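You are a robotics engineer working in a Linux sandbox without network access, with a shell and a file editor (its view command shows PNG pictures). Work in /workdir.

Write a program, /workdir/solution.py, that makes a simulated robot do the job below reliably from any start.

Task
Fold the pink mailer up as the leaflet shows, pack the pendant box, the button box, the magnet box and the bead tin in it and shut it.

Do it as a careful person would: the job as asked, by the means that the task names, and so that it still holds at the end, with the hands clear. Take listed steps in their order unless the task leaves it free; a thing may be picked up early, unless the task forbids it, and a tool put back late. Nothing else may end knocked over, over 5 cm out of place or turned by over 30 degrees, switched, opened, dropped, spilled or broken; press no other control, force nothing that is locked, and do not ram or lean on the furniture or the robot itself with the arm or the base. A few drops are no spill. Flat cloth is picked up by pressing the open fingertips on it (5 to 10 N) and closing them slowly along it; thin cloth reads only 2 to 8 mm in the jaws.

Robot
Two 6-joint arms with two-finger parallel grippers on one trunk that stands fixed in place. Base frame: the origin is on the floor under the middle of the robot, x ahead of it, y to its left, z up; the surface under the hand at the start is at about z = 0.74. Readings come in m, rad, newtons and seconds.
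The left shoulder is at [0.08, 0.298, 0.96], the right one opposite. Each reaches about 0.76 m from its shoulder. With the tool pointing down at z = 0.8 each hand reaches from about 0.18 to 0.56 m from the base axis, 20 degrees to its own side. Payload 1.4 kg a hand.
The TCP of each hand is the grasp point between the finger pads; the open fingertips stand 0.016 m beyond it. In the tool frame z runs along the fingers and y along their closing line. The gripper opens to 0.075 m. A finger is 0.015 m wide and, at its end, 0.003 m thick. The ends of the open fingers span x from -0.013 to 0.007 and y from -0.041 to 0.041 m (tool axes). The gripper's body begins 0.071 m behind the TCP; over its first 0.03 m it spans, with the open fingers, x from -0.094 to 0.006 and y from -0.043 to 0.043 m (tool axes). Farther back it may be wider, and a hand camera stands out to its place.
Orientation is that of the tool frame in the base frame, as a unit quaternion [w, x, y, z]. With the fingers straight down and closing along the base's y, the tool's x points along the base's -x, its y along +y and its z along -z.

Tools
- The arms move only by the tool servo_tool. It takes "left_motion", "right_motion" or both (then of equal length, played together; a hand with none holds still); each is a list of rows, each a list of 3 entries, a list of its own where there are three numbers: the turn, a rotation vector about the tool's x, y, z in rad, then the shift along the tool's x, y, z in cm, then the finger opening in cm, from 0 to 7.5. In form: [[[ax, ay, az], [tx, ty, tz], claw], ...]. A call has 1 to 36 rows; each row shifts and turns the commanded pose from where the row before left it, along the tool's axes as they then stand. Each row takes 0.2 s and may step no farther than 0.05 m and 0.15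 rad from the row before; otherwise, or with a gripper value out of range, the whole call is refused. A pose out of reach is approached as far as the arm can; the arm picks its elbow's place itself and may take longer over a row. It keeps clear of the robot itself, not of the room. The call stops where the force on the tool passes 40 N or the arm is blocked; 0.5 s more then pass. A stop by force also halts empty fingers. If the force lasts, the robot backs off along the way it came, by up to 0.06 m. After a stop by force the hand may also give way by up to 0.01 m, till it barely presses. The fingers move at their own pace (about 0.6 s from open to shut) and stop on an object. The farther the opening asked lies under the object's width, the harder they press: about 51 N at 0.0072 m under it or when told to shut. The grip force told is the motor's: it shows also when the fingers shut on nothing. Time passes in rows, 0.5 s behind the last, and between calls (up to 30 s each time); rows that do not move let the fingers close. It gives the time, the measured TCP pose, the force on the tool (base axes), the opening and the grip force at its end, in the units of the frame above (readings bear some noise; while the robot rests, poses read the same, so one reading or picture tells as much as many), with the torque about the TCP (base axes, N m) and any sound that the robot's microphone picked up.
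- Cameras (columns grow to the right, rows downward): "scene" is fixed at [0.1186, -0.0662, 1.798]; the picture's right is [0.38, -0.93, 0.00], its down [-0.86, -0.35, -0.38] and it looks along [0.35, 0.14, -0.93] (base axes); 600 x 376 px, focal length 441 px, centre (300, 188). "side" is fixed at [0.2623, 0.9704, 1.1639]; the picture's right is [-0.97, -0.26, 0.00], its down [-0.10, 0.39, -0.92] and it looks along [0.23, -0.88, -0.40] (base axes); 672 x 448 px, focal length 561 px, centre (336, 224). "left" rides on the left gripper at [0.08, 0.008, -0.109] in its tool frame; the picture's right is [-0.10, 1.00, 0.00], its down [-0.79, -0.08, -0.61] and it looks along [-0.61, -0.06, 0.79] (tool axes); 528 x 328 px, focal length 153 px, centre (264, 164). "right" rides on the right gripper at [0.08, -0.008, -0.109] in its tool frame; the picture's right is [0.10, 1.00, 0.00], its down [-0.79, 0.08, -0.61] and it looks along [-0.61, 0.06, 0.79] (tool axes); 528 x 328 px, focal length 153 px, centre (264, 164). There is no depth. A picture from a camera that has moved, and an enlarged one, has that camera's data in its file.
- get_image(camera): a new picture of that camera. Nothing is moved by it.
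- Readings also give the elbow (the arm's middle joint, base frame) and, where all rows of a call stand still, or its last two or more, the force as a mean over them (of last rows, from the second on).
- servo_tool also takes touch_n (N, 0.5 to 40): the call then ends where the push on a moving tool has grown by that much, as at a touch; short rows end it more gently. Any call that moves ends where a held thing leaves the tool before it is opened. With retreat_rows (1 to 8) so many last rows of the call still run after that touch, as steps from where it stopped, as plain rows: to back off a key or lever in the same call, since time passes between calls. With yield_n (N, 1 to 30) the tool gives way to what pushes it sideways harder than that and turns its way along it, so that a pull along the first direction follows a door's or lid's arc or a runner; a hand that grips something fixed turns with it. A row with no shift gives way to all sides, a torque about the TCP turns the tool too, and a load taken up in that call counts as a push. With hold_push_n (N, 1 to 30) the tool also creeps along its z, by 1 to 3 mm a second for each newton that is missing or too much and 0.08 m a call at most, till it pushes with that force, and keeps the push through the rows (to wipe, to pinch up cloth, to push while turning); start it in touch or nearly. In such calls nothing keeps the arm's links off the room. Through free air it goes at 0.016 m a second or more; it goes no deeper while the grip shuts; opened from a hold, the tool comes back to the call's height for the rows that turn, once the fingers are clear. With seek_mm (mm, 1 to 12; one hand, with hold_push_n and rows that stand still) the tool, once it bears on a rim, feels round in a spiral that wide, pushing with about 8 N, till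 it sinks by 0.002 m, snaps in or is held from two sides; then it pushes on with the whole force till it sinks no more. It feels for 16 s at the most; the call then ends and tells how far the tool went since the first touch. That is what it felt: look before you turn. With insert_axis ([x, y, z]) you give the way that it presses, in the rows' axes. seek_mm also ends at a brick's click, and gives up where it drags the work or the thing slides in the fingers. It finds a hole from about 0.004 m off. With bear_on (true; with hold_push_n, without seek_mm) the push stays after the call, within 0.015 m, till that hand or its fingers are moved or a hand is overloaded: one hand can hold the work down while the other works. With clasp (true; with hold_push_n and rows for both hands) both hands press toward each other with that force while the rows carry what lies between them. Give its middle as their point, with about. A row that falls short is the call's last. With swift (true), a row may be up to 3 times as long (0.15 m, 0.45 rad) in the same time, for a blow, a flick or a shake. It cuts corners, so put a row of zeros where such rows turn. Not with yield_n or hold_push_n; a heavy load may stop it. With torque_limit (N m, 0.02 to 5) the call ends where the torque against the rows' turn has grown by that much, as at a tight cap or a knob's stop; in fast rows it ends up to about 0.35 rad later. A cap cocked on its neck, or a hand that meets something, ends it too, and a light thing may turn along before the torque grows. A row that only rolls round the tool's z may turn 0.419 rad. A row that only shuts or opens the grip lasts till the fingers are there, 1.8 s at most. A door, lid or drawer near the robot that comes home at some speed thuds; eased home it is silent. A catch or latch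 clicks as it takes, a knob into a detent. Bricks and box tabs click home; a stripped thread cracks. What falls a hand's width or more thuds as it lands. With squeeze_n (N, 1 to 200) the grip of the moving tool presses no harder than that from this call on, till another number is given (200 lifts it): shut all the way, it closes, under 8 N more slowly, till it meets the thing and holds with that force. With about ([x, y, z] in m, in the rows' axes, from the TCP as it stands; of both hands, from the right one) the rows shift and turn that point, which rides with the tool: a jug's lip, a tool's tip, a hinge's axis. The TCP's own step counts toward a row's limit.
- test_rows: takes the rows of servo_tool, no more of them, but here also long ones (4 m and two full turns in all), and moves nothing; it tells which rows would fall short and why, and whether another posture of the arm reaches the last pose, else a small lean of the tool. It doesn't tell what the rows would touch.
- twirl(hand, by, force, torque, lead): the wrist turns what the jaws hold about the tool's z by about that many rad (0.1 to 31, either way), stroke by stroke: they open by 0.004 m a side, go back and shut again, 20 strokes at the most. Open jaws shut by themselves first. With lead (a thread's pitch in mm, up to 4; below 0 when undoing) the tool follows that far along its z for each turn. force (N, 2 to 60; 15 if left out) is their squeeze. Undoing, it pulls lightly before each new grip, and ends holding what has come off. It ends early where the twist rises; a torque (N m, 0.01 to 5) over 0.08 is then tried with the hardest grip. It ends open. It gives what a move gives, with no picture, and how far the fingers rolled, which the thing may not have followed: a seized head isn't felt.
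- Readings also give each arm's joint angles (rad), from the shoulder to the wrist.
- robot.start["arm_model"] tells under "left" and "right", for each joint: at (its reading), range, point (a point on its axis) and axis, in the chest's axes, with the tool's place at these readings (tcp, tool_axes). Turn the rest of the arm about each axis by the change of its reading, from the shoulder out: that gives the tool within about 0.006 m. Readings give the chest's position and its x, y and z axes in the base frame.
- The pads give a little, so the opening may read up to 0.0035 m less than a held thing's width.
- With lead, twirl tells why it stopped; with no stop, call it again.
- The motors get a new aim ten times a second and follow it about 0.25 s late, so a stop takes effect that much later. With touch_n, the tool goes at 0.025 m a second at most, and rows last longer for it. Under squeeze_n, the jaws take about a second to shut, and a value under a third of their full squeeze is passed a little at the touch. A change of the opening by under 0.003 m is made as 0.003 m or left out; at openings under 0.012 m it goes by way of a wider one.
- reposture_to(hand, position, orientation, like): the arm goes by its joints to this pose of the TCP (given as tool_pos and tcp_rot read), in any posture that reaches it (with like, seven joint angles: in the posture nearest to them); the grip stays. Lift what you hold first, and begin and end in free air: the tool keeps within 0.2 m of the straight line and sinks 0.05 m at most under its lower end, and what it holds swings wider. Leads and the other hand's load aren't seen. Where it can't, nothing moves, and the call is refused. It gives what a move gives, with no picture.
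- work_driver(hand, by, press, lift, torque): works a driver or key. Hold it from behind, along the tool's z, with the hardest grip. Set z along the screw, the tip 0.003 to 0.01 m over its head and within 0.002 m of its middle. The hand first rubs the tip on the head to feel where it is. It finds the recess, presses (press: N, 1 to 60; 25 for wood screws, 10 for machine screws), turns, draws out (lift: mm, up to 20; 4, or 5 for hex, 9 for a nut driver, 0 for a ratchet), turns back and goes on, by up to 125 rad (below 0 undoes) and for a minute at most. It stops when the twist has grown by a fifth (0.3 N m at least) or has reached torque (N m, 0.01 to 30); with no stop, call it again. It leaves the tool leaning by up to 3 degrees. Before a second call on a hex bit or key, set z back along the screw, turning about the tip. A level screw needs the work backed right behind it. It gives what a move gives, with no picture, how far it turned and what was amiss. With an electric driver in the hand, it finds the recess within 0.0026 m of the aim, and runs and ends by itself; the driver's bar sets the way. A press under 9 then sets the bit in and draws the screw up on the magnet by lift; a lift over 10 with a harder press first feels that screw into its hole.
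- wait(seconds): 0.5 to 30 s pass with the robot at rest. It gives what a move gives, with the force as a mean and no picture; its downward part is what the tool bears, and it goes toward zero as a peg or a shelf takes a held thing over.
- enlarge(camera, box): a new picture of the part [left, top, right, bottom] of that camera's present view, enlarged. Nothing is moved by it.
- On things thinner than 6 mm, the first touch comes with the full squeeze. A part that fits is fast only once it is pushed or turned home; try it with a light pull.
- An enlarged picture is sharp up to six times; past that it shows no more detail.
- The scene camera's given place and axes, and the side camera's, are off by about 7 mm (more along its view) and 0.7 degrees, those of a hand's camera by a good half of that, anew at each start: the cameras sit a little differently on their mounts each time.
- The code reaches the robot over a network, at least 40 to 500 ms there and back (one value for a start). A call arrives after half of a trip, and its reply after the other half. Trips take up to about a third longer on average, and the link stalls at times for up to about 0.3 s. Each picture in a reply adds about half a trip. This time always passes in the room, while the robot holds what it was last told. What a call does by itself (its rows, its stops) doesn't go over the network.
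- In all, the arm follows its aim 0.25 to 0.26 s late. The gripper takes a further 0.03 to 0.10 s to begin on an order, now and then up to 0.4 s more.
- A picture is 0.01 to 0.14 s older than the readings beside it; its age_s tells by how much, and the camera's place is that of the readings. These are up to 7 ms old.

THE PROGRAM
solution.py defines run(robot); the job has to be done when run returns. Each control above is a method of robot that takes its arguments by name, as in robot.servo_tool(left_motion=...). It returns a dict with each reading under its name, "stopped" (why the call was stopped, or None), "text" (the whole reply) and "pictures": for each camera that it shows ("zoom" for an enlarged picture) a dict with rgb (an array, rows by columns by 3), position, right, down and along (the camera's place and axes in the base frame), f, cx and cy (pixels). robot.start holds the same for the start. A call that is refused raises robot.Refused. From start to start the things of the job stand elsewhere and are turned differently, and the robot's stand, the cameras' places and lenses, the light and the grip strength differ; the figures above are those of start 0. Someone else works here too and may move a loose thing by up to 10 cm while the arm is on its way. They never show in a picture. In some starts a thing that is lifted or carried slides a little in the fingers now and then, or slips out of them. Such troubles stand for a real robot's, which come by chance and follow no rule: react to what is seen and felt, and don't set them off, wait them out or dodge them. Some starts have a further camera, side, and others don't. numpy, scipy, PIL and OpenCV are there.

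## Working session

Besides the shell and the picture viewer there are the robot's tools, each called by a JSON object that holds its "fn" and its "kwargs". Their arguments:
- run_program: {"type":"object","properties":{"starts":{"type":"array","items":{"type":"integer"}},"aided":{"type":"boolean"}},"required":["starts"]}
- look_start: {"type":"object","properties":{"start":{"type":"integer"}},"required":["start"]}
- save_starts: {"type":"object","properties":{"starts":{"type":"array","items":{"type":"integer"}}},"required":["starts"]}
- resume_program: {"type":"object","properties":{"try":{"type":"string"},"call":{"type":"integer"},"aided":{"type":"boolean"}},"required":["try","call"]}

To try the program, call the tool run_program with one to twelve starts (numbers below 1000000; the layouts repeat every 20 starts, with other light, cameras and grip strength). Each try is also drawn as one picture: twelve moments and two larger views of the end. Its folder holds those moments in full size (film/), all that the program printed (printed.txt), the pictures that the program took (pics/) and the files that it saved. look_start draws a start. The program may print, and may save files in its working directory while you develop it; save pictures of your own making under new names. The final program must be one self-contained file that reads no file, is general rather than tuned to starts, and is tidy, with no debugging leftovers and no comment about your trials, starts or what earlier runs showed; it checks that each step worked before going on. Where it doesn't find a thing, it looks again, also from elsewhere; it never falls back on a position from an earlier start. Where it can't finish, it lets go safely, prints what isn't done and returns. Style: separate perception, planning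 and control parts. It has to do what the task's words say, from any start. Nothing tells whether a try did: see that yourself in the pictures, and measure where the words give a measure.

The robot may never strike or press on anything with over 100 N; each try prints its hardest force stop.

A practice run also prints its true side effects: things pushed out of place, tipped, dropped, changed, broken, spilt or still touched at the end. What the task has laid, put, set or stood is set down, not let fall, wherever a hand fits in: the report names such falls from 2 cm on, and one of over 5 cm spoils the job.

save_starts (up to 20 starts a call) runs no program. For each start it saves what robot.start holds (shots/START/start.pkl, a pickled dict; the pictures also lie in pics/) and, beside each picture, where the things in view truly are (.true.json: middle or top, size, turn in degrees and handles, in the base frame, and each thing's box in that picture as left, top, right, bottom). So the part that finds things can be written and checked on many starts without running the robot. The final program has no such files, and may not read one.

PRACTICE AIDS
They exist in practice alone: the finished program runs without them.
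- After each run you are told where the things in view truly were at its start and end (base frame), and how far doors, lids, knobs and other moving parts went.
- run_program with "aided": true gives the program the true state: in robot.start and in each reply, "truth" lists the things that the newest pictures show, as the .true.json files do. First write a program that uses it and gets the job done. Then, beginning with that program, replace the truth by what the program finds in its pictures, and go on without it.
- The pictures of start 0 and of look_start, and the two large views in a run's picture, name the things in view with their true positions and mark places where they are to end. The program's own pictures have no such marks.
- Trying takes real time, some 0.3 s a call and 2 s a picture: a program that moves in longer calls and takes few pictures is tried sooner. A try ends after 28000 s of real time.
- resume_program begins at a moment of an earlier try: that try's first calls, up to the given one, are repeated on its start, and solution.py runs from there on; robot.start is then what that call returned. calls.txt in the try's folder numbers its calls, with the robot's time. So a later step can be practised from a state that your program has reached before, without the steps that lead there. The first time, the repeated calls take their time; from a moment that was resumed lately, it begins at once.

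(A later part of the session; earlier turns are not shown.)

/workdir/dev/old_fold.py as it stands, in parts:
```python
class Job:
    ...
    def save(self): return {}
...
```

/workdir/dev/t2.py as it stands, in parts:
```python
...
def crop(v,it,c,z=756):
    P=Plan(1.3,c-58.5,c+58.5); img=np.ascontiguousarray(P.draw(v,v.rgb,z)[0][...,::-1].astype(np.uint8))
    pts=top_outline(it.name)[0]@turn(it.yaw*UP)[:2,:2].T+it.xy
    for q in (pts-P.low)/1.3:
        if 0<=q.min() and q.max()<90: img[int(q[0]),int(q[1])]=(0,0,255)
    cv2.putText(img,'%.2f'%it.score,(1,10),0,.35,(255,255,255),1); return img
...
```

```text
truly, at the end (base frame, m): pink mailer middle [0.403, 0.008, 0.741], turned -92.0 degrees; pendant box middle [0.4, 0.01, 0.751], turned -93.0 degrees; pink mailer inside top [0.407, 0.008, 0.743], turned -92.0 degrees; button box middle [0.399, 0.009, 0.766], turned -92.0 degrees; magnet box middle [0.399, 0.007, 0.782], turned -92.0 degrees; bead tin middle [0.401, 0.006, 0.797], turned 107.0 degrees; pink mailer left wall top middle [0.406, 0.088, 0.818], turned to 90.8 degrees (shut 90.0, open 0.0); pink mailer right wall top middle [0.399, -0.072, 0.819], turned to 89.7 degrees (shut 90.0, open 0.0); pink mailer left front ear middle [0.377, 0.089, 0.779], turned to 89.6 degrees (shut 90.0, open 0.0); pink mailer left outer wall middle [0.406, 0.091, 0.78], turned to 89.7 degrees (shut 90.0, open 0.0); pink mailer right outer wall middle [0.399, -0.076, 0.78], turned to 89.7 degrees (shut 90.0, open 0.0); pink mailer right front ear middle [0.37, -0.071, 0.779], turned to 89.5 degrees (shut 90.0, open 0.0); pink mailer left inner wall middle [0.406, 0.084, 0.781], turned to 88.7 degrees (shut 90.0, open 0.0); pink mailer left lid wing middle [0.408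, 0.078, 0.788], turned to 93.7 degrees (shut 90.0, open 0.0); pink mailer right inner wall middle [0.399, -0.068, 0.781], turned to 89.7 degrees (shut 90.0, open 0.0); pink mailer right lid wing middle [0.402, -0.063, 0.788], turned to 93.1 degrees (shut 90.0, open 0.0)
truly, parts that move: pink mailer right front ear turns from 90 (shut) to 0 (open) degrees: -0 at the start, -41.3 to 163.9 on the way, 89.5 at the end; pink mailer right outer wall turns from 90 (shut) to 0 (open) degrees: -0 at the start, -0.8 to 90.4 on the way, 89.7 at the end; pink mailer right wall top turns from 90 (shut) to 0 (open) degrees: 0 at the start, -1 to 91.3 on the way, 89.7 at the end; pink mailer front wall turns from 90 (shut) to 0 (open) degrees: -0 at the start, -0 to 152.1 on the way, 89.3 at the end; pink mailer right inner wall turns from 90 (shut) to 0 (open) degrees: 0 at the start, 0 to 136.7 on the way, 89.7 at the end; pink mailer right back ear turns from 90 (shut) to 0 (open) degrees: 0 at the start, -52.1 to 155.4 on the way, 89.5 at the end; pink mailer left front ear turns from 90 (shut) to 0 (open) degrees: -0 at the start, -41.4 to 159.7 on the way, 89.6 at the end; pink mailer back wall turns from 90 (shut) to 0 (open) degrees: -0 at the start, -0.6 to 154.6 on the way, 89.4 at the end
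The mailer is folded, packed and shut.

start 106: the program ran to its end; ended at 849 s after 592 calls; force stops 0; side effects: none; picture: runs/091_start106/film.png
truly, at the start (base frame, m): pink mailer middle [0.338, -0.009, 0.741], turned -88.0 degrees; pendant box middle [0.331, 0.31, 0.748], turned -82.0 degrees; pink mailer inside top [0.342, -0.008, 0.743], turned -88.0 degrees; button box middle [0.439, 0.269, 0.748], turned 50.0 degrees; magnet box middle [0.295, -0.321, 0.748], turned 90.0 degrees; bead tin middle [0.217, -0.218, 0.748], turned -86.0 degrees; pink mailer right outer wall middle [0.343, -0.13, 0.741], turned to -0.0 degrees (shut 90.0, open 0.0); pink mailer left outer wall middle [0.332, 0.113, 0.741], turned to -0.0 degrees (shut 90.0, open 0.0); pink mailer left wall top middle [0.33, 0.155, 0.741], turned to 0.0 degrees (shut 90.0, open 0.0); pink mailer right wall top middle [0.345, -0.172, 0.741], turned to 0.0 degrees (shut 90.0, open 0.0); pink mailer right front ear middle [0.254, -0.115, 0.741], turned to -0.0 degrees (shut 90.0, open 0.0); pink mailer left front ear middle [0.245, 0.09, 0.741], turned to -0.0 degrees (shut 90.0, open 0.0); pink mailer left inner wall middle [0.329, 0.196, 0.741], turned to 0.0 degrees (shut 90.0, open 0.0); pink mailer right inner wall middle [0.347, -0.213, 0.741], turned to 0.0 degrees (shut 90.0, open 0.0); pink mailer right back ear middle [0.431, -0.107, 0.741], turned to 0.0 degrees (shut 90.0, open 0.0); pink mailer left back ear middle [0.422, 0.098, 0.741], turned to 0.0 degrees (shut 90.0, open 0.0)
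truly, at the end (base frame, m): pink mailer middle [0.408, 0.002, 0.741], turned -91.0 degrees; pendant box middle [0.405, 0.002, 0.751], turned -91.0 degrees; pink mailer inside top [0.412, 0.002, 0.743], turned -91.0 degrees; button box middle [0.398, 0.008, 0.766], turned -2.0 degrees; magnet box middle [0.409, 0.004, 0.782], turned 88.0 degrees; bead tin middle [0.408, 0.001, 0.797], turned -116.0 degrees; pink mailer left wall top middle [0.409, 0.082, 0.818], turned to 91.0 degrees (shut 90.0, open 0.0); pink mailer right wall top middle [0.406, -0.079, 0.818], turned to 93.4 degrees (shut 90.0, open 0.0); pink mailer left front ear middle [0.38, 0.082, 0.779], turned to 89.5 degrees (shut 90.0, open 0.0); pink mailer left outer wall middle [0.409, 0.085, 0.78], turned to 89.7 degrees (shut 90.0, open 0.0); pink mailer right front ear middle [0.377, -0.078, 0.779], turned to 89.5 degrees (shut 90.0, open 0.0); pink mailer right outer wall middle [0.406, -0.082, 0.78], turned to 89.7 degrees (shut 90.0, open 0.0); pink mailer left inner wall middle [0.409, 0.078, 0.781], turned to 88.4 degrees (shut 90.0, open 0.0); pink mailer left lid wing middle [0.412, 0.072, 0.788], turned to 93.1 degrees (shut 90.0, open 0.0); pink mailer right inner wall middle [0.406, -0.075, 0.781], turned to 86.0 degrees (shut 90.0, open 0.0); pink mailer right lid wing middle [0.409, -0.069, 0.788], turned to 92.9 degrees (shut 90.0, open 0.0)
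truly, parts that move: pink mailer right outer wall turns from 90 (shut) to 0 (open) degrees: -0 at the start, -0.6 to 90.4 on the way, 89.7 at the end; pink mailer left outer wall turns from 90 (shut) to 0 (open) degrees: -0 at the start, -0.1 to 90.3 on the way, 89.7 at the end; pink mailer left wall top turns from 90 (shut) to 0 (open) degrees: 0 at the start, -0.3 to 94.8 on the way, 91 at the end; pink mailer right wall top turns from 90 (shut) to 0 (open) degrees: 0 at the start, -1 to 94.9 on the way, 93.4 at the end; pink mailer right front ear turns from 90 (shut) to 0 (open) degrees: -0 at the start, -46.8 to 161 on the way, 89.5 at the end; pink mailer left front ear turns from 90 (shut) to 0 (open) degrees: -0 at the start, -46.8 to 159.8 on the way, 89.5 at the end; pink mailer left inner wall turns from 90 (shut) to 0 (open) degrees: 0 at the start, 0 to 137.6 on the way, 88.4 at the end; pink mailer right inner wall turns from 90 (shut) to 0 (open) degrees: 0 at the start, 0 to 137.2 on the way, 86 at the end
The mailer is folded, packed and shut.

start 107: the program ran to its end; ended at 1029 s after 567 calls; force stops 0; side effects: none; picture: runs/091_start107/film.png
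truly, at the start (base frame, m): pink mailer middle [0.403, 0.099, 0.741], turned -94.0 degrees; pendant box middle [0.417, 0.489, 0.748], turned 4.0 degrees; pink mailer inside top [0.407, 0.099, 0.743], turned -94.0 degrees; button box middle [0.31, 0.318, 0.748], turned 43.0 degrees; magnet box middle [0.502, -0.24, 0.748], turned -103.0 degrees; bead tin middle [0.289, -0.089, 0.748], turned -152.0 degrees; pink mailer right front ear middle [0.308, 0.002, 0.741], turned to -0.0 degrees (shut 90.0, open 0.0); pink mailer left inner wall middle [0.416, 0.303, 0.741], turned to 0.0 degrees (shut 90.0, open 0.0); pink mailer left wall top middle [0.414, 0.262, 0.741], turned to 0.0 degrees (shut 90.0, open 0.0); pink mailer left outer wall middle [0.411, 0.221, 0.741], turned to -0.0 degrees (shut 90.0, open 0.0); pink mailer right outer wall middle [0.395, -0.023, 0.741], turned to -0.0 degrees (shut 90.0, open 0.0); pink mailer left front ear middle [0.321, 0.207, 0.741], turned to -0.0 degrees (shut 90.0, open 0.0); pink mailer right wall top middle [0.392, -0.065, 0.741], turned to 0.0 degrees (shut 90.0, open 0.0); pink mailer front wall middle [0.313, 0.105, 0.741], turned to -0.0 degrees (shut 90.0, open 0.0); pink mailer right inner wall middle [0.389, -0.105, 0.741], turned to 0.0 degrees (shut 90.0, open 0.0); pink mailer left back ear middle [0.498, 0.196, 0.741], turned to 0.0 degrees (shut 90.0, open 0.0)
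truly, at the end (base frame, m): pink mailer middle [0.406, 0.008, 0.741], turned -92.0 degrees; pendant box middle [0.405, 0.013, 0.751], turned -2.0 degrees; pink mailer inside top [0.41, 0.008, 0.743], turned -92.0 degrees; button box middle [0.405, 0.016, 0.766], turned -3.0 degrees; magnet box middle [0.401, 0.008, 0.782], turned -92.0 degrees; bead tin middle [0.398, 0.003, 0.797], turned -166.0 degrees; pink mailer left wall top middle [0.408, 0.088, 0.818], turned to 90.7 degrees (shut 90.0, open 0.0); pink mailer right wall top middle [0.403, -0.073, 0.818], turned to 92.8 degrees (shut 90.0, open 0.0); pink mailer left front ear middle [0.379, 0.089, 0.779], turned to 89.5 degrees (shut 90.0, open 0.0); pink mailer left outer wall middle [0.408, 0.091, 0.78], turned to 89.7 degrees (shut 90.0, open 0.0); pink mailer left inner wall middle [0.408, 0.084, 0.781], turned to 88.8 degrees (shut 90.0, open 0.0); pink mailer right front ear middle [0.374, -0.072, 0.779], turned to 89.5 degrees (shut 90.0, open 0.0); pink mailer left lid wing middle [0.41, 0.077, 0.788], turned to 95.5 degrees (shut 90.0, open 0.0); pink mailer right outer wall middle [0.403, -0.076, 0.78], turned to 89.7 degrees (shut 90.0, open 0.0); pink mailer left back ear middle [0.436, 0.087, 0.778], turned to 89.5 degrees (shut 90.0, open 0.0); pink mailer right inner wall middle [0.404, -0.069, 0.781], turned to 86.7 degrees (shut 90.0, open 0.0)
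truly, parts that move: pink mailer right front ear turns from 90 (shut) to 0 (open) degrees: -0 at the start, -49.7 to 159.4 on the way, 89.5 at the end; pink mailer left inner wall turns from 90 (shut) to 0 (open) degrees: 0 at the start, -0.1 to 137.9 on the way, 88.8 at the end; pink mailer left wall top turns from 90 (shut) to 0 (open) degrees: 0 at the start, -0.2 to 94.7 on the way, 90.7 at the end; pink mailer left outer wall turns from 90 (shut) to 0 (open) degrees: -0 at the start, -0.1 to 90.4 on the way, 89.7 at the end; pink mailer right outer wall turns from 90 (shut) to 0 (open) degrees: -0 at the start, -0.5 to 90.3 on the way, 89.7 at the end; pink mailer left front ear turns from 90 (shut) to 0 (open) degrees: -0 at the start, -49.7 to 157.3 on the way, 89.5 at the end; pink mailer right wall top turns from 90 (shut) to 0 (open) degrees: 0 at the start, -0.3 to 94.7 on the way, 92.8 at the end; pink mailer front wall turns from 90 (shut) to 0 (open) degrees: -0 at the start, -0.1 to 154.2 on the way, 89.3 at the end
The mailer is folded, packed and shut.

start 108: the program ran to its end; ended at 883 s after 592 calls; force stops 1, the hardest at 40 N; side effects: none; picture: runs/091_start108/film.png
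truly, at the start (base frame, m): pink mailer middle [0.408, 0.005, 0.741], turned -100.0 degrees; pendant box middle [0.561, 0.236, 0.748], turned 86.0 degrees; pink mailer inside top [0.412, 0.004, 0.743], turned -100.0 degrees; button box middle [0.403, 0.33, 0.748], turned 65.0 degrees; magnet box middle [0.493, -0.251, 0.748], turned 35.0 degrees; bead tin middle [0.327, -0.318, 0.748], turned 131.0 degrees; pink mailer right front ear middle [0.303, -0.081, 0.741], turned to -0.0 degrees (shut 90.0, open 0.0); pink mailer right wall top middle [0.38, -0.156, 0.741], turned to 0.0 degrees (shut 90.0, open 0.0); pink mailer right outer wall middle [0.387, -0.115, 0.741], turned to -0.0 degrees (shut 90.0, open 0.0); pink mailer right inner wall middle [0.373, -0.197, 0.741], turned to 0.0 degrees (shut 90.0, open 0.0); pink mailer front wall middle [0.319, 0.021, 0.741], turned to -0.0 degrees (shut 90.0, open 0.0); pink mailer right back ear middle [0.477, -0.111, 0.741], turned to 0.0 degrees (shut 90.0, open 0.0); pink mailer back wall middle [0.497, -0.01, 0.741], turned to -0.0 degrees (shut 90.0, open 0.0); pink mailer left front ear middle [0.338, 0.122, 0.741], turned to -0.0 degrees (shut 90.0, open 0.0); pink mailer right lid wing middle [0.565, -0.124, 0.741], turned to 0.0 degrees (shut 90.0, open 0.0); pink mailer left outer wall middle [0.429, 0.125, 0.741], turned to -0.0 degrees (shut 90.0, open 0.0)
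truly, at the end (base frame, m): pink mailer middle [0.408, 0.011, 0.741], turned -93.0 degrees; pendant box middle [0.404, 0.011, 0.751], turned 89.0 degrees; pink mailer inside top [0.412, 0.011, 0.743], turned -93.0 degrees; button box middle [0.404, 0.011, 0.766], turned -2.0 degrees; magnet box middle [0.401, 0.011, 0.782], turned -2.0 degrees; bead tin middle [0.401, 0.011, 0.797], turned 135.0 degrees; pink mailer left wall top middle [0.412, 0.092, 0.818], turned to 91.0 degrees (shut 90.0, open 0.0); pink mailer right wall top middle [0.404, -0.069, 0.818], turned to 91.7 degrees (shut 90.0, open 0.0); pink mailer left front ear middle [0.383, 0.093, 0.779], turned to 89.7 degrees (shut 90.0, open 0.0); pink mailer left outer wall middle [0.412, 0.095, 0.78], turned to 89.7 degrees (shut 90.0, open 0.0); pink mailer right outer wall middle [0.404, -0.072, 0.78], turned to 89.7 degrees (shut 90.0, open 0.0); pink mailer right front ear middle [0.375, -0.067, 0.779], turned to 89.5 degrees (shut 90.0, open 0.0); pink mailer left inner wall middle [0.412, 0.088, 0.781], turned to 88.5 degrees (shut 90.0, open 0.0); pink mailer left lid wing middle [0.414, 0.081, 0.788], turned to 94.8 degrees (shut 90.0, open 0.0); pink mailer right inner wall middle [0.404, -0.065, 0.781], turned to 87.8 degrees (shut 90.0, open 0.0); pink mailer right lid wing middle [0.407, -0.059, 0.788], turned to 93.9 degrees (shut 90.0, open 0.0)
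truly, parts that move: pink mailer right front ear turns from 90 (shut) to 0 (open) degrees: -0 at the start, -37 to 163 on the way, 89.5 at the end; pink mailer right wall top turns from 90 (shut) to 0 (open) degrees: 0 at the start, -1.4 to 92.9 on the way, 91.7 at the end; pink mailer right outer wall turns from 90 (shut) to 0 (open) degrees: -0 at the start, -0.6 to 90.4 on the way, 89.7 at the end; pink mailer right inner wall turns from 90 (shut) to 0 (open) degrees: 0 at the start, 0 to 137 on the way, 87.8 at the end; pink mailer front wall turns from 90 (shut) to 0 (open) degrees: -0 at the start, -0 to 150.9 on the way, 89.3 at the end; pink mailer right back ear turns from 90 (shut) to 0 (open) degrees: 0 at the start, -52.1 to 161.4 on the way, 89.5 at the end; pink mailer back wall turns from 90 (shut) to 0 (open) degrees: -0 at the start, -1.8 to 154.7 on the way, 89.2 at the end; pink mailer left front ear turns from 90 (shut) to 0 (open) degrees: -0 at the start, -37 to 157.4 on the way, 89.7 at the end
Drawing back: a move was stopped: stopped in row 4 (left hand): the force on the tool passed its limit at 40 N (the readings are from after the stop); the commanded pose is now the measured one
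The mailer is folded, packed and shut.

start 109: the program ran to its end; ended at 974 s after 571 calls; force stops 0; side effects: none; picture: runs/091_start109/film.png
truly, at the start (base frame, m): pink mailer middle [0.355, 0.094, 0.741], turned -88.0 degrees; pendant box middle [0.263, 0.366, 0.748], turned -143.0 degrees; pink mailer inside top [0.359, 0.095, 0.743], turned -88.0 degrees; button box middle [0.464, 0.319, 0.748], turned -152.0 degrees; magnet box middle [0.356, -0.23, 0.748], turned -170.0 degrees; bead tin middle [0.523, -0.25, 0.748], turned -69.0 degrees; pink mailer left outer wall middle [0.351, 0.216, 0.741], turned to -0.0 degrees (shut 90.0, open 0.0); pink mailer left wall top middle [0.349, 0.258, 0.741], turned to 0.0 degrees (shut 90.0, open 0.0); pink mailer left front ear middle [0.263, 0.194, 0.741], turned to -0.0 degrees (shut 90.0, open 0.0); pink mailer left back ear middle [0.44, 0.2, 0.741], turned to 0.0 degrees (shut 90.0, open 0.0); pink mailer left inner wall middle [0.348, 0.299, 0.741], turned to 0.0 degrees (shut 90.0, open 0.0); pink mailer front wall middle [0.265, 0.092, 0.741], turned to -0.0 degrees (shut 90.0, open 0.0); pink mailer back wall middle [0.445, 0.097, 0.741], turned to -0.0 degrees (shut 90.0, open 0.0); pink mailer right front ear middle [0.27, -0.011, 0.741], turned to -0.0 degrees (shut 90.0, open 0.0); pink mailer right wall top middle [0.36, -0.069, 0.741], turned to 0.0 degrees (shut 90.0, open 0.0); pink mailer right outer wall middle [0.359, -0.027, 0.741], turned to -0.0 degrees (shut 90.0, open 0.0)
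truly, at the end (base frame, m): pink mailer middle [0.418, 0.018, 0.741], turned -90.0 degrees; pendant box middle [0.416, 0.02, 0.751], turned -180.0 degrees; pink mailer inside top [0.422, 0.018, 0.743], turned -90.0 degrees; button box middle [0.413, 0.022, 0.766], turned 180.0 degrees; magnet box middle [0.415, 0.018, 0.782], turned 180.0 degrees; bead tin middle [0.414, 0.018, 0.797], turned -75.0 degrees; pink mailer left wall top middle [0.417, 0.098, 0.818], turned to 91.2 degrees (shut 90.0, open 0.0); pink mailer right wall top middle [0.418, -0.063, 0.819], turned to 86.9 degrees (shut 90.0, open 0.0); pink mailer left front ear middle [0.388, 0.097, 0.779], turned to 89.7 degrees (shut 90.0, open 0.0); pink mailer left outer wall middle [0.417, 0.101, 0.78], turned to 89.7 degrees (shut 90.0, open 0.0); pink mailer left inner wall middle [0.417, 0.094, 0.781], turned to 88.2 degrees (shut 90.0, open 0.0); pink mailer left lid wing middle [0.42, 0.087, 0.788], turned to 94.6 degrees (shut 90.0, open 0.0); pink mailer right front ear middle [0.389, -0.063, 0.779], turned to 89.5 degrees (shut 90.0, open 0.0); pink mailer left back ear middle [0.445, 0.098, 0.778], turned to 89.5 degrees (shut 90.0, open 0.0); pink mailer right outer wall middle [0.418, -0.066, 0.78], turned to 89.7 degrees (shut 90.0, open 0.0); pink mailer right inner wall middle [0.418, -0.059, 0.781], turned to 92.6 degrees (shut 90.0, open 0.0)
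truly, parts that move: pink mailer left outer wall turns from 90 (shut) to 0 (open) degrees: -0 at the start, -0.1 to 90.4 on the way, 89.7 at the end; pink mailer left wall top turns from 90 (shut) to 0 (open) degrees: 0 at the start, -0.3 to 95 on the way, 91.2 at the end; pink mailer left front ear turns from 90 (shut) to 0 (open) degrees: -0 at the start, -39.7 to 157.2 on the way, 89.7 at the end; pink mailer left back ear turns from 90 (shut) to 0 (open) degrees: 0 at the start, -48.9 to 152.8 on the way, 89.5 at the end; pink mailer left inner wall turns from 90 (shut) to 0 (open) degrees: 0 at the start, 0 to 137.4 on the way, 88.2 at the end; pink mailer front wall turns from 90 (shut) to 0 (open) degrees: -0 at the start, -0 to 151.5 on the way, 89.3 at the end; pink mailer back wall turns from 90 (shut) to 0 (open) degrees: -0 at the start, -0.5 to 153.9 on the way, 89.4 at the end; pink mailer right front ear turns from 90 (shut) to 0 (open) degrees: -0 at the start, -39.7 to 160.3 on the way, 89.5 at the end
The mailer is folded, packed and shut.
```

```bash
cd /workdir; ls runs/091_start100 runs/091_start100/film; cat > dev/ends.py <<'E'
import sys,glob
from PIL import Image, ImageDraw
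run=sys.argv[1]
ds=sorted(glob.glob(f'/workdir/runs/{run}_start*'))
W,H=320,240
out=Image.new('RGB',(W*5,H*((len(ds)+4)//5)))
import numpy as np
for i,d in enumerate(ds):
    im=Image.open(d+'/film.png').convert('RGB').crop((0,600,640,1000))
    fs=sorted(glob.glob(d+'/film/*'))
    f=[x for x in fs if 'end' not in x.split('/')[-1]][-1]
    im=Image.open(f).convert('RGB'); a=np.asarray(im).astype(float)
    p=(a[...,0]+a[...,2]-2*a[...,1])/(a.sum(-1)+60)
    from scipy import ndimage
    s=ndimage.uniform_filter(p*(a.sum(-1)>300),41)
    y,x=np.unravel_index(s.argmax(),s.shape)
    k=im.size[0]/600
    c=im.crop((int(x-80*k),int(y-60*k),int(x+80*k),int(y+60*k))).resize((W,H),Image.LANCZOS)
    ImageDraw.Draw(c).text((4,4),d.split('start')[-1],fill=(255,255,0))
    out.paste(c,(W*(i%5),H*(i//5)))
out.save('/workdir/pics/ends.png')
E
python3 dev/ends.py 091
```

```text
runs/091_start100:
calls.txt
film
film.png
pics
printed.txt
solution.py

runs/091_start100/film:
00_0s.png
01_31s.png
02_71s.png
03_107s.png
04_152s.png
05_216s.png
06_344s.png
07_473s.png
08_610s.png
09_686s.png
10_738s.png
11_826s.png
```

View /workdir/pics/ends.png

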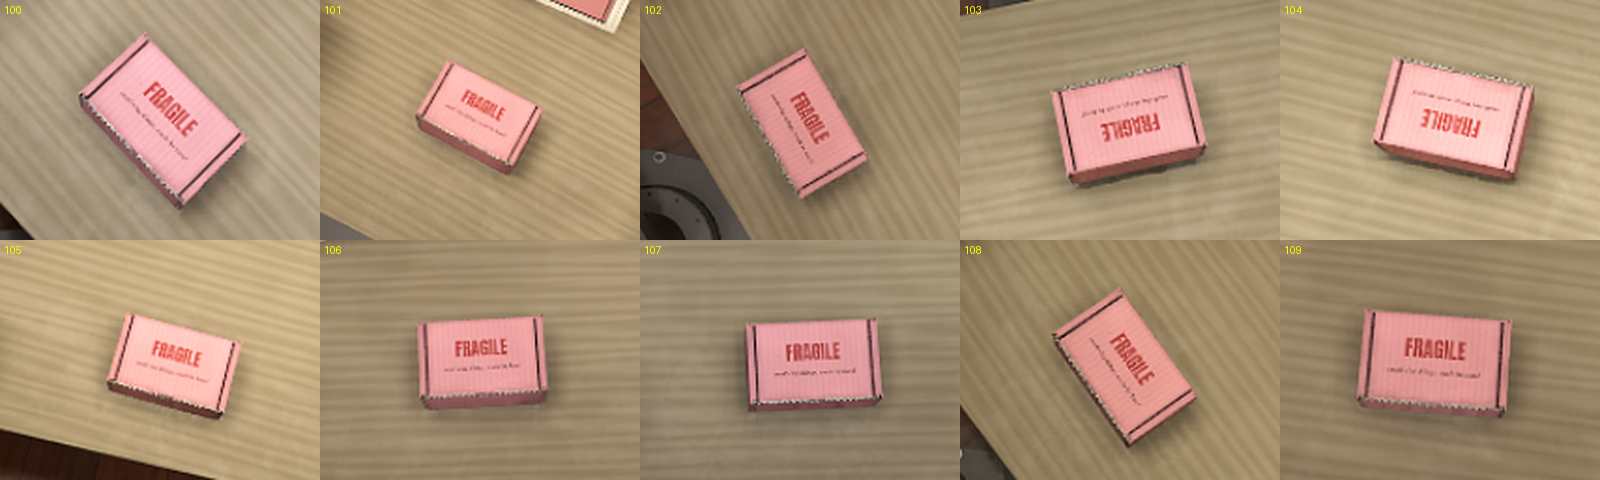

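```bash
cd /workdir; head -3 runs/091_start108/calls.txt; grep -n -i "stop" runs/091_start108/calls.txt | head; grep -il "left the tool\|thud" runs/091_start*/calls.txt
```

```text
1 1.9 s servo_tool
2 2.0 s get_image
3 2.4 s enlarge
```

{"fn": "run_program", "kwargs": {"starts": [110,111,112,113,114,115,116,117,118,119]}}

```text
start 110: the program ran to its end; ended at 984 s after 604 calls; force stops 0; side effects: none; picture: runs/092_start110/film.png
truly, at the start (base frame, m): pink mailer middle [0.457, -0.012, 0.741], turned -69.0 degrees; pendant box middle [0.395, 0.279, 0.748], turned -52.0 degrees; pink mailer inside top [0.461, -0.011, 0.743], turned -69.0 degrees; button box middle [0.541, 0.277, 0.748], turned -139.0 degrees; magnet box middle [0.673, -0.22, 0.748], turned -70.0 degrees; bead tin middle [0.489, -0.35, 0.748], turned -11.0 degrees; pink mailer left front ear middle [0.338, 0.053, 0.741], turned to -0.0 degrees (shut 90.0, open 0.0); pink mailer left wall top middle [0.399, 0.141, 0.741], turned to 0.0 degrees (shut 90.0, open 0.0); pink mailer left outer wall middle [0.414, 0.102, 0.741], turned to -0.0 degrees (shut 90.0, open 0.0); pink mailer left inner wall middle [0.385, 0.179, 0.741], turned to 0.0 degrees (shut 90.0, open 0.0); pink mailer front wall middle [0.373, -0.044, 0.741], turned to -0.0 degrees (shut 90.0, open 0.0); pink mailer left back ear middle [0.504, 0.115, 0.741], turned to 0.0 degrees (shut 90.0, open 0.0); pink mailer right front ear middle [0.411, -0.14, 0.741], turned to -0.0 degrees (shut 90.0, open 0.0); pink mailer back wall middle [0.542, 0.019, 0.741], turned to -0.0 degrees (shut 90.0, open 0.0); pink mailer left lid wing middle [0.588, 0.144, 0.741], turned to 0.0 degrees (shut 90.0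, open 0.0); pink mailer right outer wall middle [0.5, -0.127, 0.741], turned to -0.0 degrees (shut 90.0, open 0.0)
truly, at the end (base frame, m): pink mailer middle [0.398, 0.012, 0.741], turned -94.0 degrees; pendant box middle [0.391, 0.016, 0.751], turned -4.0 degrees; pink mailer inside top [0.402, 0.012, 0.743], turned -94.0 degrees; button box middle [0.392, 0.014, 0.766], turned 176.0 degrees; magnet box middle [0.395, 0.008, 0.782], turned -93.0 degrees; bead tin middle [0.395, 0.009, 0.797], turned 14.0 degrees; pink mailer left wall top middle [0.403, 0.092, 0.818], turned to 90.9 degrees (shut 90.0, open 0.0); pink mailer right wall top middle [0.392, -0.068, 0.819], turned to 83.1 degrees (shut 90.0, open 0.0); pink mailer left front ear middle [0.374, 0.094, 0.779], turned to 89.6 degrees (shut 90.0, open 0.0); pink mailer left outer wall middle [0.403, 0.095, 0.78], turned to 89.7 degrees (shut 90.0, open 0.0); pink mailer right outer wall middle [0.392, -0.071, 0.78], turned to 89.7 degrees (shut 90.0, open 0.0); pink mailer right front ear middle [0.363, -0.066, 0.779], turned to 89.5 degrees (shut 90.0, open 0.0); pink mailer left inner wall middle [0.403, 0.088, 0.781], turned to 88.6 degrees (shut 90.0, open 0.0); pink mailer left lid wing middle [0.405, 0.082, 0.788], turned to 94.0 degrees (shut 90.0, open 0.0); pink mailer right inner wall middle [0.393, -0.064, 0.782], turned to 96.3 degrees (shut 90.0, open 0.0); pink mailer right lid wing middle [0.396, -0.057, 0.788], turned to 95.3 degrees (shut 90.0, open 0.0)
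truly, parts that move: pink mailer left front ear turns from 90 (shut) to 0 (open) degrees: -0 at the start, -37.4 to 158 on the way, 89.6 at the end; pink mailer left wall top turns from 90 (shut) to 0 (open) degrees: 0 at the start, -0.6 to 95.1 on the way, 90.9 at the end; pink mailer left outer wall turns from 90 (shut) to 0 (open) degrees: -0 at the start, -0.1 to 90.3 on the way, 89.7 at the end; pink mailer left inner wall turns from 90 (shut) to 0 (open) degrees: 0 at the start, 0 to 138.7 on the way, 88.6 at the end; pink mailer front wall turns from 90 (shut) to 0 (open) degrees: -0 at the start, -0 to 151 on the way, 89.3 at the end; pink mailer left back ear turns from 90 (shut) to 0 (open) degrees: 0 at the start, -48.6 to 153.7 on the way, 89.9 at the end; pink mailer right front ear turns from 90 (shut) to 0 (open) degrees: -0 at the start, -37.5 to 163.4 on the way, 89.5 at the end; pink mailer back wall turns from 90 (shut) to 0 (open) degrees: -0 at the start, -0.5 to 153.6 on the way, 89.3 at the end
The mailer is folded, packed and shut.

start 111: the program ran to its end; ended at 1051 s after 600 calls; force stops 0; side effects: none; picture: runs/092_start111/film.png
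truly, at the start (base frame, m): pink mailer middle [0.252, 0.054, 0.741], turned -68.0 degrees; pendant box middle [0.299, 0.359, 0.748], turned -22.0 degrees; pink mailer inside top [0.255, 0.056, 0.743], turned -68.0 degrees; button box middle [0.454, 0.33, 0.748], turned 1.0 degrees; magnet box middle [0.379, -0.221, 0.748], turned 41.0 degrees; bead tin middle [0.541, -0.109, 0.748], turned -10.0 degrees; pink mailer right outer wall middle [0.297, -0.059, 0.741], turned to -0.0 degrees (shut 90.0, open 0.0); pink mailer right front ear middle [0.207, -0.074, 0.741], turned to -0.0 degrees (shut 90.0, open 0.0); pink mailer right wall top middle [0.312, -0.098, 0.741], turned to 0.0 degrees (shut 90.0, open 0.0); pink mailer left lid wing middle [0.379, 0.213, 0.741], turned to 0.0 degrees (shut 90.0, open 0.0); pink mailer right back ear middle [0.372, -0.008, 0.741], turned to 0.0 degrees (shut 90.0, open 0.0); pink mailer right inner wall middle [0.327, -0.136, 0.741], turned to 0.0 degrees (shut 90.0, open 0.0); pink mailer front wall middle [0.168, 0.021, 0.741], turned to -0.0 degrees (shut 90.0, open 0.0); pink mailer left back ear middle [0.296, 0.183, 0.741], turned to 0.0 degrees (shut 90.0, open 0.0); pink mailer back wall middle [0.335, 0.088, 0.741], turned to -0.0 degrees (shut 90.0, open 0.0); pink mailer left inner wall middle [0.176, 0.244, 0.741], turned to 0.0 degrees (shut 90.0, open 0.0)
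truly, at the end (base frame, m): pink mailer middle [0.402, 0.006, 0.741], turned -91.0 degrees; pendant box middle [0.4, 0.01, 0.751], turned -1.0 degrees; pink mailer inside top [0.406, 0.006, 0.743], turned -91.0 degrees; button box middle [0.395, 0.01, 0.766], turned -1.0 degrees; magnet box middle [0.396, 0.006, 0.782], turned -2.0 degrees; bead tin middle [0.396, 0.005, 0.797], turned -43.0 degrees; pink mailer right wall top middle [0.4, -0.074, 0.818], turned to 91.1 degrees (shut 90.0, open 0.0); pink mailer left wall top middle [0.404, 0.086, 0.818], turned to 90.7 degrees (shut 90.0, open 0.0); pink mailer right front ear middle [0.371, -0.073, 0.779], turned to 89.5 degrees (shut 90.0, open 0.0); pink mailer right outer wall middle [0.4, -0.077, 0.78], turned to 89.7 degrees (shut 90.0, open 0.0); pink mailer left outer wall middle [0.404, 0.09, 0.78], turned to 89.7 degrees (shut 90.0, open 0.0); pink mailer right inner wall middle [0.4, -0.07, 0.781], turned to 88.3 degrees (shut 90.0, open 0.0); pink mailer left inner wall middle [0.403, 0.083, 0.781], turned to 88.8 degrees (shut 90.0, open 0.0); pink mailer right lid wing middle [0.403, -0.064, 0.788], turned to 94.2 degrees (shut 90.0, open 0.0); pink mailer left lid wing middle [0.406, 0.076, 0.788], turned to 95.1 degrees (shut 90.0, open 0.0); pink mailer right back ear middle [0.428, -0.074, 0.778], turned to 89.5 degrees (shut 90.0, open 0.0)
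truly, parts that move: pink mailer right outer wall turns from 90 (shut) to 0 (open) degrees: -0 at the start, -0.7 to 90.4 on the way, 89.7 at the end; pink mailer right front ear turns from 90 (shut) to 0 (open) degrees: -0 at the start, -32.9 to 164.9 on the way, 89.5 at the end; pink mailer right wall top turns from 90 (shut) to 0 (open) degrees: 0 at the start, -0.1 to 92.4 on the way, 91.1 at the end; pink mailer left lid wing turns from 90 (shut) to 0 (open) degrees: 0 at the start, -0.1 to 163.8 on the way, 95.1 at the end; pink mailer right back ear turns from 90 (shut) to 0 (open) degrees: 0 at the start, -52.5 to 159.3 on the way, 89.5 at the end; pink mailer right inner wall turns from 90 (shut) to 0 (open) degrees: 0 at the start, 0 to 137.6 on the way, 88.3 at the end; pink mailer front wall turns from 90 (shut) to 0 (open) degrees: -0 at the start, -0 to 149.8 on the way, 89.3 at the end; pink mailer left back ear turns from 90 (shut) to 0 (open) degrees: 0 at the start, -52.5 to 152.3 on the way, 89.5 at the end
The mailer is folded, packed and shut.

start 112: the program ran to its end; ended at 1021 s after 560 calls; force stops 0; side effects: none; picture: runs/092_start112/film.png
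truly, at the start (base frame, m): pink mailer middle [0.329, 0.074, 0.741], turned -65.0 degrees; pendant box middle [0.312, 0.4, 0.748], turned 89.0 degrees; pink mailer inside top [0.333, 0.075, 0.743], turned -65.0 degrees; button box middle [0.467, 0.423, 0.748], turned -103.0 degrees; magnet box middle [0.45, -0.215, 0.748], turned 64.0 degrees; bead tin middle [0.278, -0.217, 0.748], turned 68.0 degrees; pink mailer right front ear middle [0.292, -0.057, 0.741], turned to -0.0 degrees (shut 90.0, open 0.0); pink mailer front wall middle [0.248, 0.036, 0.741], turned to -0.0 degrees (shut 90.0, open 0.0); pink mailer right outer wall middle [0.38, -0.037, 0.741], turned to -0.0 degrees (shut 90.0, open 0.0); pink mailer right wall top middle [0.398, -0.075, 0.741], turned to 0.0 degrees (shut 90.0, open 0.0); pink mailer left front ear middle [0.206, 0.13, 0.741], turned to -0.0 degrees (shut 90.0, open 0.0); pink mailer right inner wall middle [0.415, -0.112, 0.741], turned to 0.0 degrees (shut 90.0, open 0.0); pink mailer left wall top middle [0.261, 0.222, 0.741], turned to 0.0 degrees (shut 90.0, open 0.0); pink mailer left inner wall middle [0.244, 0.26, 0.741], turned to 0.0 degrees (shut 90.0, open 0.0); pink mailer left outer wall middle [0.278, 0.184, 0.741], turned to -0.0 degrees (shut 90.0, open 0.0); pink mailer left back ear middle [0.367, 0.204, 0.741], turned to 0.0 degrees (shut 90.0, open 0.0)
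truly, at the end (base frame, m): pink mailer middle [0.407, 0.005, 0.741], turned -91.0 degrees; pendant box middle [0.406, 0.009, 0.751], turned -1.0 degrees; pink mailer inside top [0.411, 0.005, 0.743], turned -91.0 degrees; button box middle [0.404, 0.011, 0.766], turned 178.0 degrees; magnet box middle [0.405, 0.007, 0.782], turned 88.0 degrees; bead tin middle [0.401, 0.002, 0.797], turned 46.0 degrees; pink mailer left wall top middle [0.409, 0.085, 0.818], turned to 90.8 degrees (shut 90.0, open 0.0); pink mailer right wall top middle [0.405, -0.075, 0.818], turned to 92.7 degrees (shut 90.0, open 0.0); pink mailer left front ear middle [0.38, 0.085, 0.779], turned to 89.8 degrees (shut 90.0, open 0.0); pink mailer left outer wall middle [0.409, 0.088, 0.78], turned to 89.7 degrees (shut 90.0, open 0.0); pink mailer left inner wall middle [0.409, 0.081, 0.781], turned to 88.7 degrees (shut 90.0, open 0.0); pink mailer left lid wing middle [0.411, 0.074, 0.788], turned to 95.2 degrees (shut 90.0, open 0.0); pink mailer right front ear middle [0.376, -0.075, 0.779], turned to 89.5 degrees (shut 90.0, open 0.0); pink mailer right outer wall middle [0.405, -0.079, 0.78], turned to 89.7 degrees (shut 90.0, open 0.0); pink mailer left back ear middle [0.437, 0.084, 0.778], turned to 90.0 degrees (shut 90.0, open 0.0); pink mailer right inner wall middle [0.405, -0.072, 0.781], turned to 86.7 degrees (shut 90.0, open 0.0)
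truly, parts that move: pink mailer right front ear turns from 90 (shut) to 0 (open) degrees: -0 at the start, -44.3 to 164.3 on the way, 89.5 at the end; pink mailer front wall turns from 90 (shut) to 0 (open) degrees: -0 at the start, -0.2 to 152.7 on the way, 89.3 at the end; pink mailer right outer wall turns from 90 (shut) to 0 (open) degrees: -0 at the start, -0.6 to 90.4 on the way, 89.7 at the end; pink mailer right wall top turns from 90 (shut) to 0 (open) degrees: 0 at the start, -0.6 to 95 on the way, 92.7 at the end; pink mailer left front ear turns from 90 (shut) to 0 (open) degrees: -0 at the start, -44.4 to 155.6 on the way, 89.8 at the end; pink mailer right inner wall turns from 90 (shut) to 0 (open) degrees: 0 at the start, 0 to 137.4 on the way, 86.7 at the end; pink mailer left wall top turns from 90 (shut) to 0 (open) degrees: 0 at the start, -0.3 to 95 on the way, 90.8 at the end; pink mailer left inner wall turns from 90 (shut) to 0 (open) degrees: 0 at the start, 0 to 135.3 on the way, 88.7 at the end
The mailer is folded, packed and shut.

start 113: the program ran to its end; ended at 1040 s after 578 calls; force stops 0; side effects: none; picture: runs/092_start113/film.png
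truly, at the start (base frame, m): pink mailer middle [0.336, 0.067, 0.741], turned -98.0 degrees; pendant box middle [0.504, 0.339, 0.748], turned 22.0 degrees; pink mailer inside top [0.34, 0.066, 0.743], turned -98.0 degrees; button box middle [0.289, 0.355, 0.748], turned 61.0 degrees; magnet box middle [0.396, -0.234, 0.748], turned -17.0 degrees; bead tin middle [0.308, -0.262, 0.748], turned -115.0 degrees; pink mailer left inner wall middle [0.363, 0.27, 0.741], turned to 0.0 degrees (shut 90.0, open 0.0); pink mailer left wall top middle [0.358, 0.229, 0.741], turned to 0.0 degrees (shut 90.0, open 0.0); pink mailer left outer wall middle [0.352, 0.188, 0.741], turned to -0.0 degrees (shut 90.0, open 0.0); pink mailer right wall top middle [0.314, -0.096, 0.741], turned to 0.0 degrees (shut 90.0, open 0.0); pink mailer right inner wall middle [0.308, -0.136, 0.741], turned to 0.0 degrees (shut 90.0, open 0.0); pink mailer right outer wall middle [0.319, -0.054, 0.741], turned to -0.0 degrees (shut 90.0, open 0.0); pink mailer left back ear middle [0.437, 0.157, 0.741], turned to 0.0 degrees (shut 90.0, open 0.0); pink mailer left front ear middle [0.262, 0.181, 0.741], turned to -0.0 degrees (shut 90.0, open 0.0); pink mailer right back ear middle [0.41, -0.047, 0.741], turned to 0.0 degrees (shut 90.0, open 0.0); pink mailer right front ear middle [0.234, -0.023, 0.741], turned to -0.0 degrees (shut 90.0, open 0.0)
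truly, at the end (base frame, m): pink mailer middle [0.404, -0.001, 0.741], turned -92.0 degrees; pendant box middle [0.4, 0.001, 0.751], turned -2.0 degrees; pink mailer inside top [0.408, -0.001, 0.743], turned -92.0 degrees; button box middle [0.4, 0.001, 0.766], turned 0.0 degrees; magnet box middle [0.397, -0.002, 0.782], turned -2.0 degrees; bead tin middle [0.397, -0.003, 0.797], turned -126.0 degrees; pink mailer right wall top middle [0.401, -0.081, 0.818], turned to 92.6 degrees (shut 90.0, open 0.0); pink mailer left wall top middle [0.406, 0.08, 0.818], turned to 91.4 degrees (shut 90.0, open 0.0); pink mailer left front ear middle [0.377, 0.08, 0.779], turned to 89.7 degrees (shut 90.0, open 0.0); pink mailer right front ear middle [0.372, -0.08, 0.779], turned to 89.5 degrees (shut 90.0, open 0.0); pink mailer right outer wall middle [0.401, -0.084, 0.78], turned to 89.7 degrees (shut 90.0, open 0.0); pink mailer left outer wall middle [0.406, 0.083, 0.78], turned to 89.7 degrees (shut 90.0, open 0.0); pink mailer right inner wall middle [0.401, -0.077, 0.781], turned to 86.8 degrees (shut 90.0, open 0.0); pink mailer left inner wall middle [0.406, 0.076, 0.781], turned to 88.1 degrees (shut 90.0, open 0.0); pink mailer right lid wing middle [0.404, -0.07, 0.788], turned to 94.4 degrees (shut 90.0, open 0.0); pink mailer left lid wing middle [0.408, 0.069, 0.788], turned to 94.3 degrees (shut 90.0, open 0.0)
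truly, parts that move: pink mailer left inner wall turns from 90 (shut) to 0 (open) degrees: 0 at the start, 0 to 135.5 on the way, 88.1 at the end; pink mailer left wall top turns from 90 (shut) to 0 (open) degrees: 0 at the start, 0 to 94.7 on the way, 91.4 at the end; pink mailer left outer wall turns from 90 (shut) to 0 (open) degrees: -0 at the start, -1.5 to 90.4 on the way, 89.7 at the end; pink mailer right wall top turns from 90 (shut) to 0 (open) degrees: 0 at the start, -0.2 to 94.8 on the way, 92.6 at the end; pink mailer right inner wall turns from 90 (shut) to 0 (open) degrees: 0 at the start, 0 to 135.6 on the way, 86.8 at the end; pink mailer right outer wall turns from 90 (shut) to 0 (open) degrees: -0 at the start, -0.6 to 90.4 on the way, 89.7 at the end; pink mailer left back ear turns from 90 (shut) to 0 (open) degrees: 0 at the start, -57.6 to 159.3 on the way, 90 at the end; pink mailer left front ear turns from 90 (shut) to 0 (open) degrees: -0 at the start, -50.6 to 157.8 on the way, 89.7 at the end
The mailer is folded, packed and shut.

start 114: the program ran to its end; ended at 949 s after 565 calls; force stops 0; side effects: none; picture: runs/092_start114/film.png
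truly, at the start (base frame, m): pink mailer middle [0.445, 0.113, 0.741], turned -73.0 degrees; pendant box middle [0.557, 0.443, 0.748], turned -139.0 degrees; pink mailer inside top [0.449, 0.114, 0.743], turned -73.0 degrees; button box middle [0.466, 0.389, 0.748], turned -119.0 degrees; magnet box middle [0.689, -0.107, 0.748], turned -15.0 degrees; bead tin middle [0.463, -0.26, 0.748], turned -7.0 degrees; pink mailer right front ear middle [0.392, -0.012, 0.741], turned to -0.0 degrees (shut 90.0, open 0.0); pink mailer right wall top middle [0.494, -0.044, 0.741], turned to 0.0 degrees (shut 90.0, open 0.0); pink mailer front wall middle [0.36, 0.086, 0.741], turned to -0.0 degrees (shut 90.0, open 0.0); pink mailer right outer wall middle [0.482, -0.004, 0.741], turned to -0.0 degrees (shut 90.0, open 0.0); pink mailer left front ear middle [0.33, 0.184, 0.741], turned to -0.0 degrees (shut 90.0, open 0.0); pink mailer right inner wall middle [0.506, -0.083, 0.741], turned to 0.0 degrees (shut 90.0, open 0.0); pink mailer left outer wall middle [0.409, 0.229, 0.741], turned to -0.0 degrees (shut 90.0, open 0.0); pink mailer left wall top middle [0.397, 0.269, 0.741], turned to 0.0 degrees (shut 90.0, open 0.0); pink mailer left inner wall middle [0.384, 0.308, 0.741], turned to 0.0 degrees (shut 90.0, open 0.0); pink mailer right back ear middle [0.561, 0.041, 0.741], turned to 0.0 degrees (shut 90.0, open 0.0)
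truly, at the end (base frame, m): pink mailer middle [0.406, 0.005, 0.741], turned -92.0 degrees; pendant box middle [0.404, 0.015, 0.751], turned 178.0 degrees; pink mailer inside top [0.41, 0.005, 0.743], turned -92.0 degrees; button box middle [0.403, 0.015, 0.766], turned 176.0 degrees; magnet box middle [0.403, 0.012, 0.782], turned -2.0 degrees; bead tin middle [0.402, 0.006, 0.797], turned 15.0 degrees; pink mailer left wall top middle [0.409, 0.085, 0.818], turned to 90.9 degrees (shut 90.0, open 0.0); pink mailer right wall top middle [0.404, -0.075, 0.818], turned to 93.4 degrees (shut 90.0, open 0.0); pink mailer left front ear middle [0.38, 0.086, 0.779], turned to 89.5 degrees (shut 90.0, open 0.0); pink mailer left outer wall middle [0.409, 0.088, 0.78], turned to 89.7 degrees (shut 90.0, open 0.0); pink mailer right front ear middle [0.375, -0.074, 0.779], turned to 89.5 degrees (shut 90.0, open 0.0); pink mailer left inner wall middle [0.409, 0.081, 0.781], turned to 88.6 degrees (shut 90.0, open 0.0); pink mailer right outer wall middle [0.404, -0.079, 0.78], turned to 89.7 degrees (shut 90.0, open 0.0); pink mailer left lid wing middle [0.411, 0.075, 0.788], turned to 93.7 degrees (shut 90.0, open 0.0); pink mailer right inner wall middle [0.404, -0.071, 0.781], turned to 86.1 degrees (shut 90.0, open 0.0); pink mailer left back ear middle [0.437, 0.084, 0.778], turned to 89.5 degrees (shut 90.0, open 0.0)
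truly, parts that move: pink mailer right front ear turns from 90 (shut) to 0 (open) degrees: -0 at the start, -44.4 to 162 on the way, 89.5 at the end; pink mailer right wall top turns from 90 (shut) to 0 (open) degrees: 0 at the start, -0.4 to 94.9 on the way, 93.4 at the end; pink mailer front wall turns from 90 (shut) to 0 (open) degrees: -0 at the start, -0 to 152.8 on the way, 89.3 at the end; pink mailer right outer wall turns from 90 (shut) to 0 (open) degrees: -0 at the start, -0.5 to 90.4 on the way, 89.7 at the end; pink mailer left front ear turns from 90 (shut) to 0 (open) degrees: -0 at the start, -44.5 to 156.8 on the way, 89.5 at the end; pink mailer right inner wall turns from 90 (shut) to 0 (open) degrees: 0 at the start, -0.2 to 138.5 on the way, 86.1 at the end; pink mailer left outer wall turns from 90 (shut) to 0 (open) degrees: -0 at the start, -0.4 to 90.3 on the way, 89.7 at the end; pink mailer left wall top turns from 90 (shut) to 0 (open) degrees: 0 at the start, -0.6 to 94.9 on the way, 90.9 at the end
The mailer is folded, packed and shut.

start 115: the program ran to its end; ended at 908 s after 594 calls; force stops 0; side effects: none; picture: runs/092_start115/film.png
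truly, at the start (base frame, m): pink mailer middle [0.4, 0.029, 0.741], turned -57.0 degrees; pendant box middle [0.395, 0.248, 0.748], turned -146.0 degrees; pink mailer inside top [0.404, 0.031, 0.743], turned -57.0 degrees; button box middle [0.416, 0.346, 0.748], turned 17.0 degrees; magnet box middle [0.648, -0.179, 0.748], turned -94.0 degrees; bead tin middle [0.695, -0.277, 0.748], turned -45.0 degrees; pink mailer left wall top middle [0.312, 0.167, 0.741], turned to 0.0 degrees (shut 90.0, open 0.0); pink mailer left outer wall middle [0.335, 0.132, 0.741], turned to -0.0 degrees (shut 90.0, open 0.0); pink mailer left inner wall middle [0.29, 0.202, 0.741], turned to 0.0 degrees (shut 90.0, open 0.0); pink mailer left back ear middle [0.419, 0.164, 0.741], turned to 0.0 degrees (shut 90.0, open 0.0); pink mailer left front ear middle [0.27, 0.068, 0.741], turned to -0.0 degrees (shut 90.0, open 0.0); pink mailer left lid wing middle [0.495, 0.209, 0.741], turned to 0.0 degrees (shut 90.0, open 0.0); pink mailer back wall middle [0.476, 0.078, 0.741], turned to -0.0 degrees (shut 90.0, open 0.0); pink mailer front wall middle [0.325, -0.019, 0.741], turned to -0.0 degrees (shut 90.0, open 0.0); pink mailer lid middle [0.551, 0.125, 0.741], turned to -0.0 degrees (shut 90.0, open 0.0); pink mailer right back ear middle [0.53, -0.01, 0.741], turned to 0.0 degrees (shut 90.0, open 0.0)
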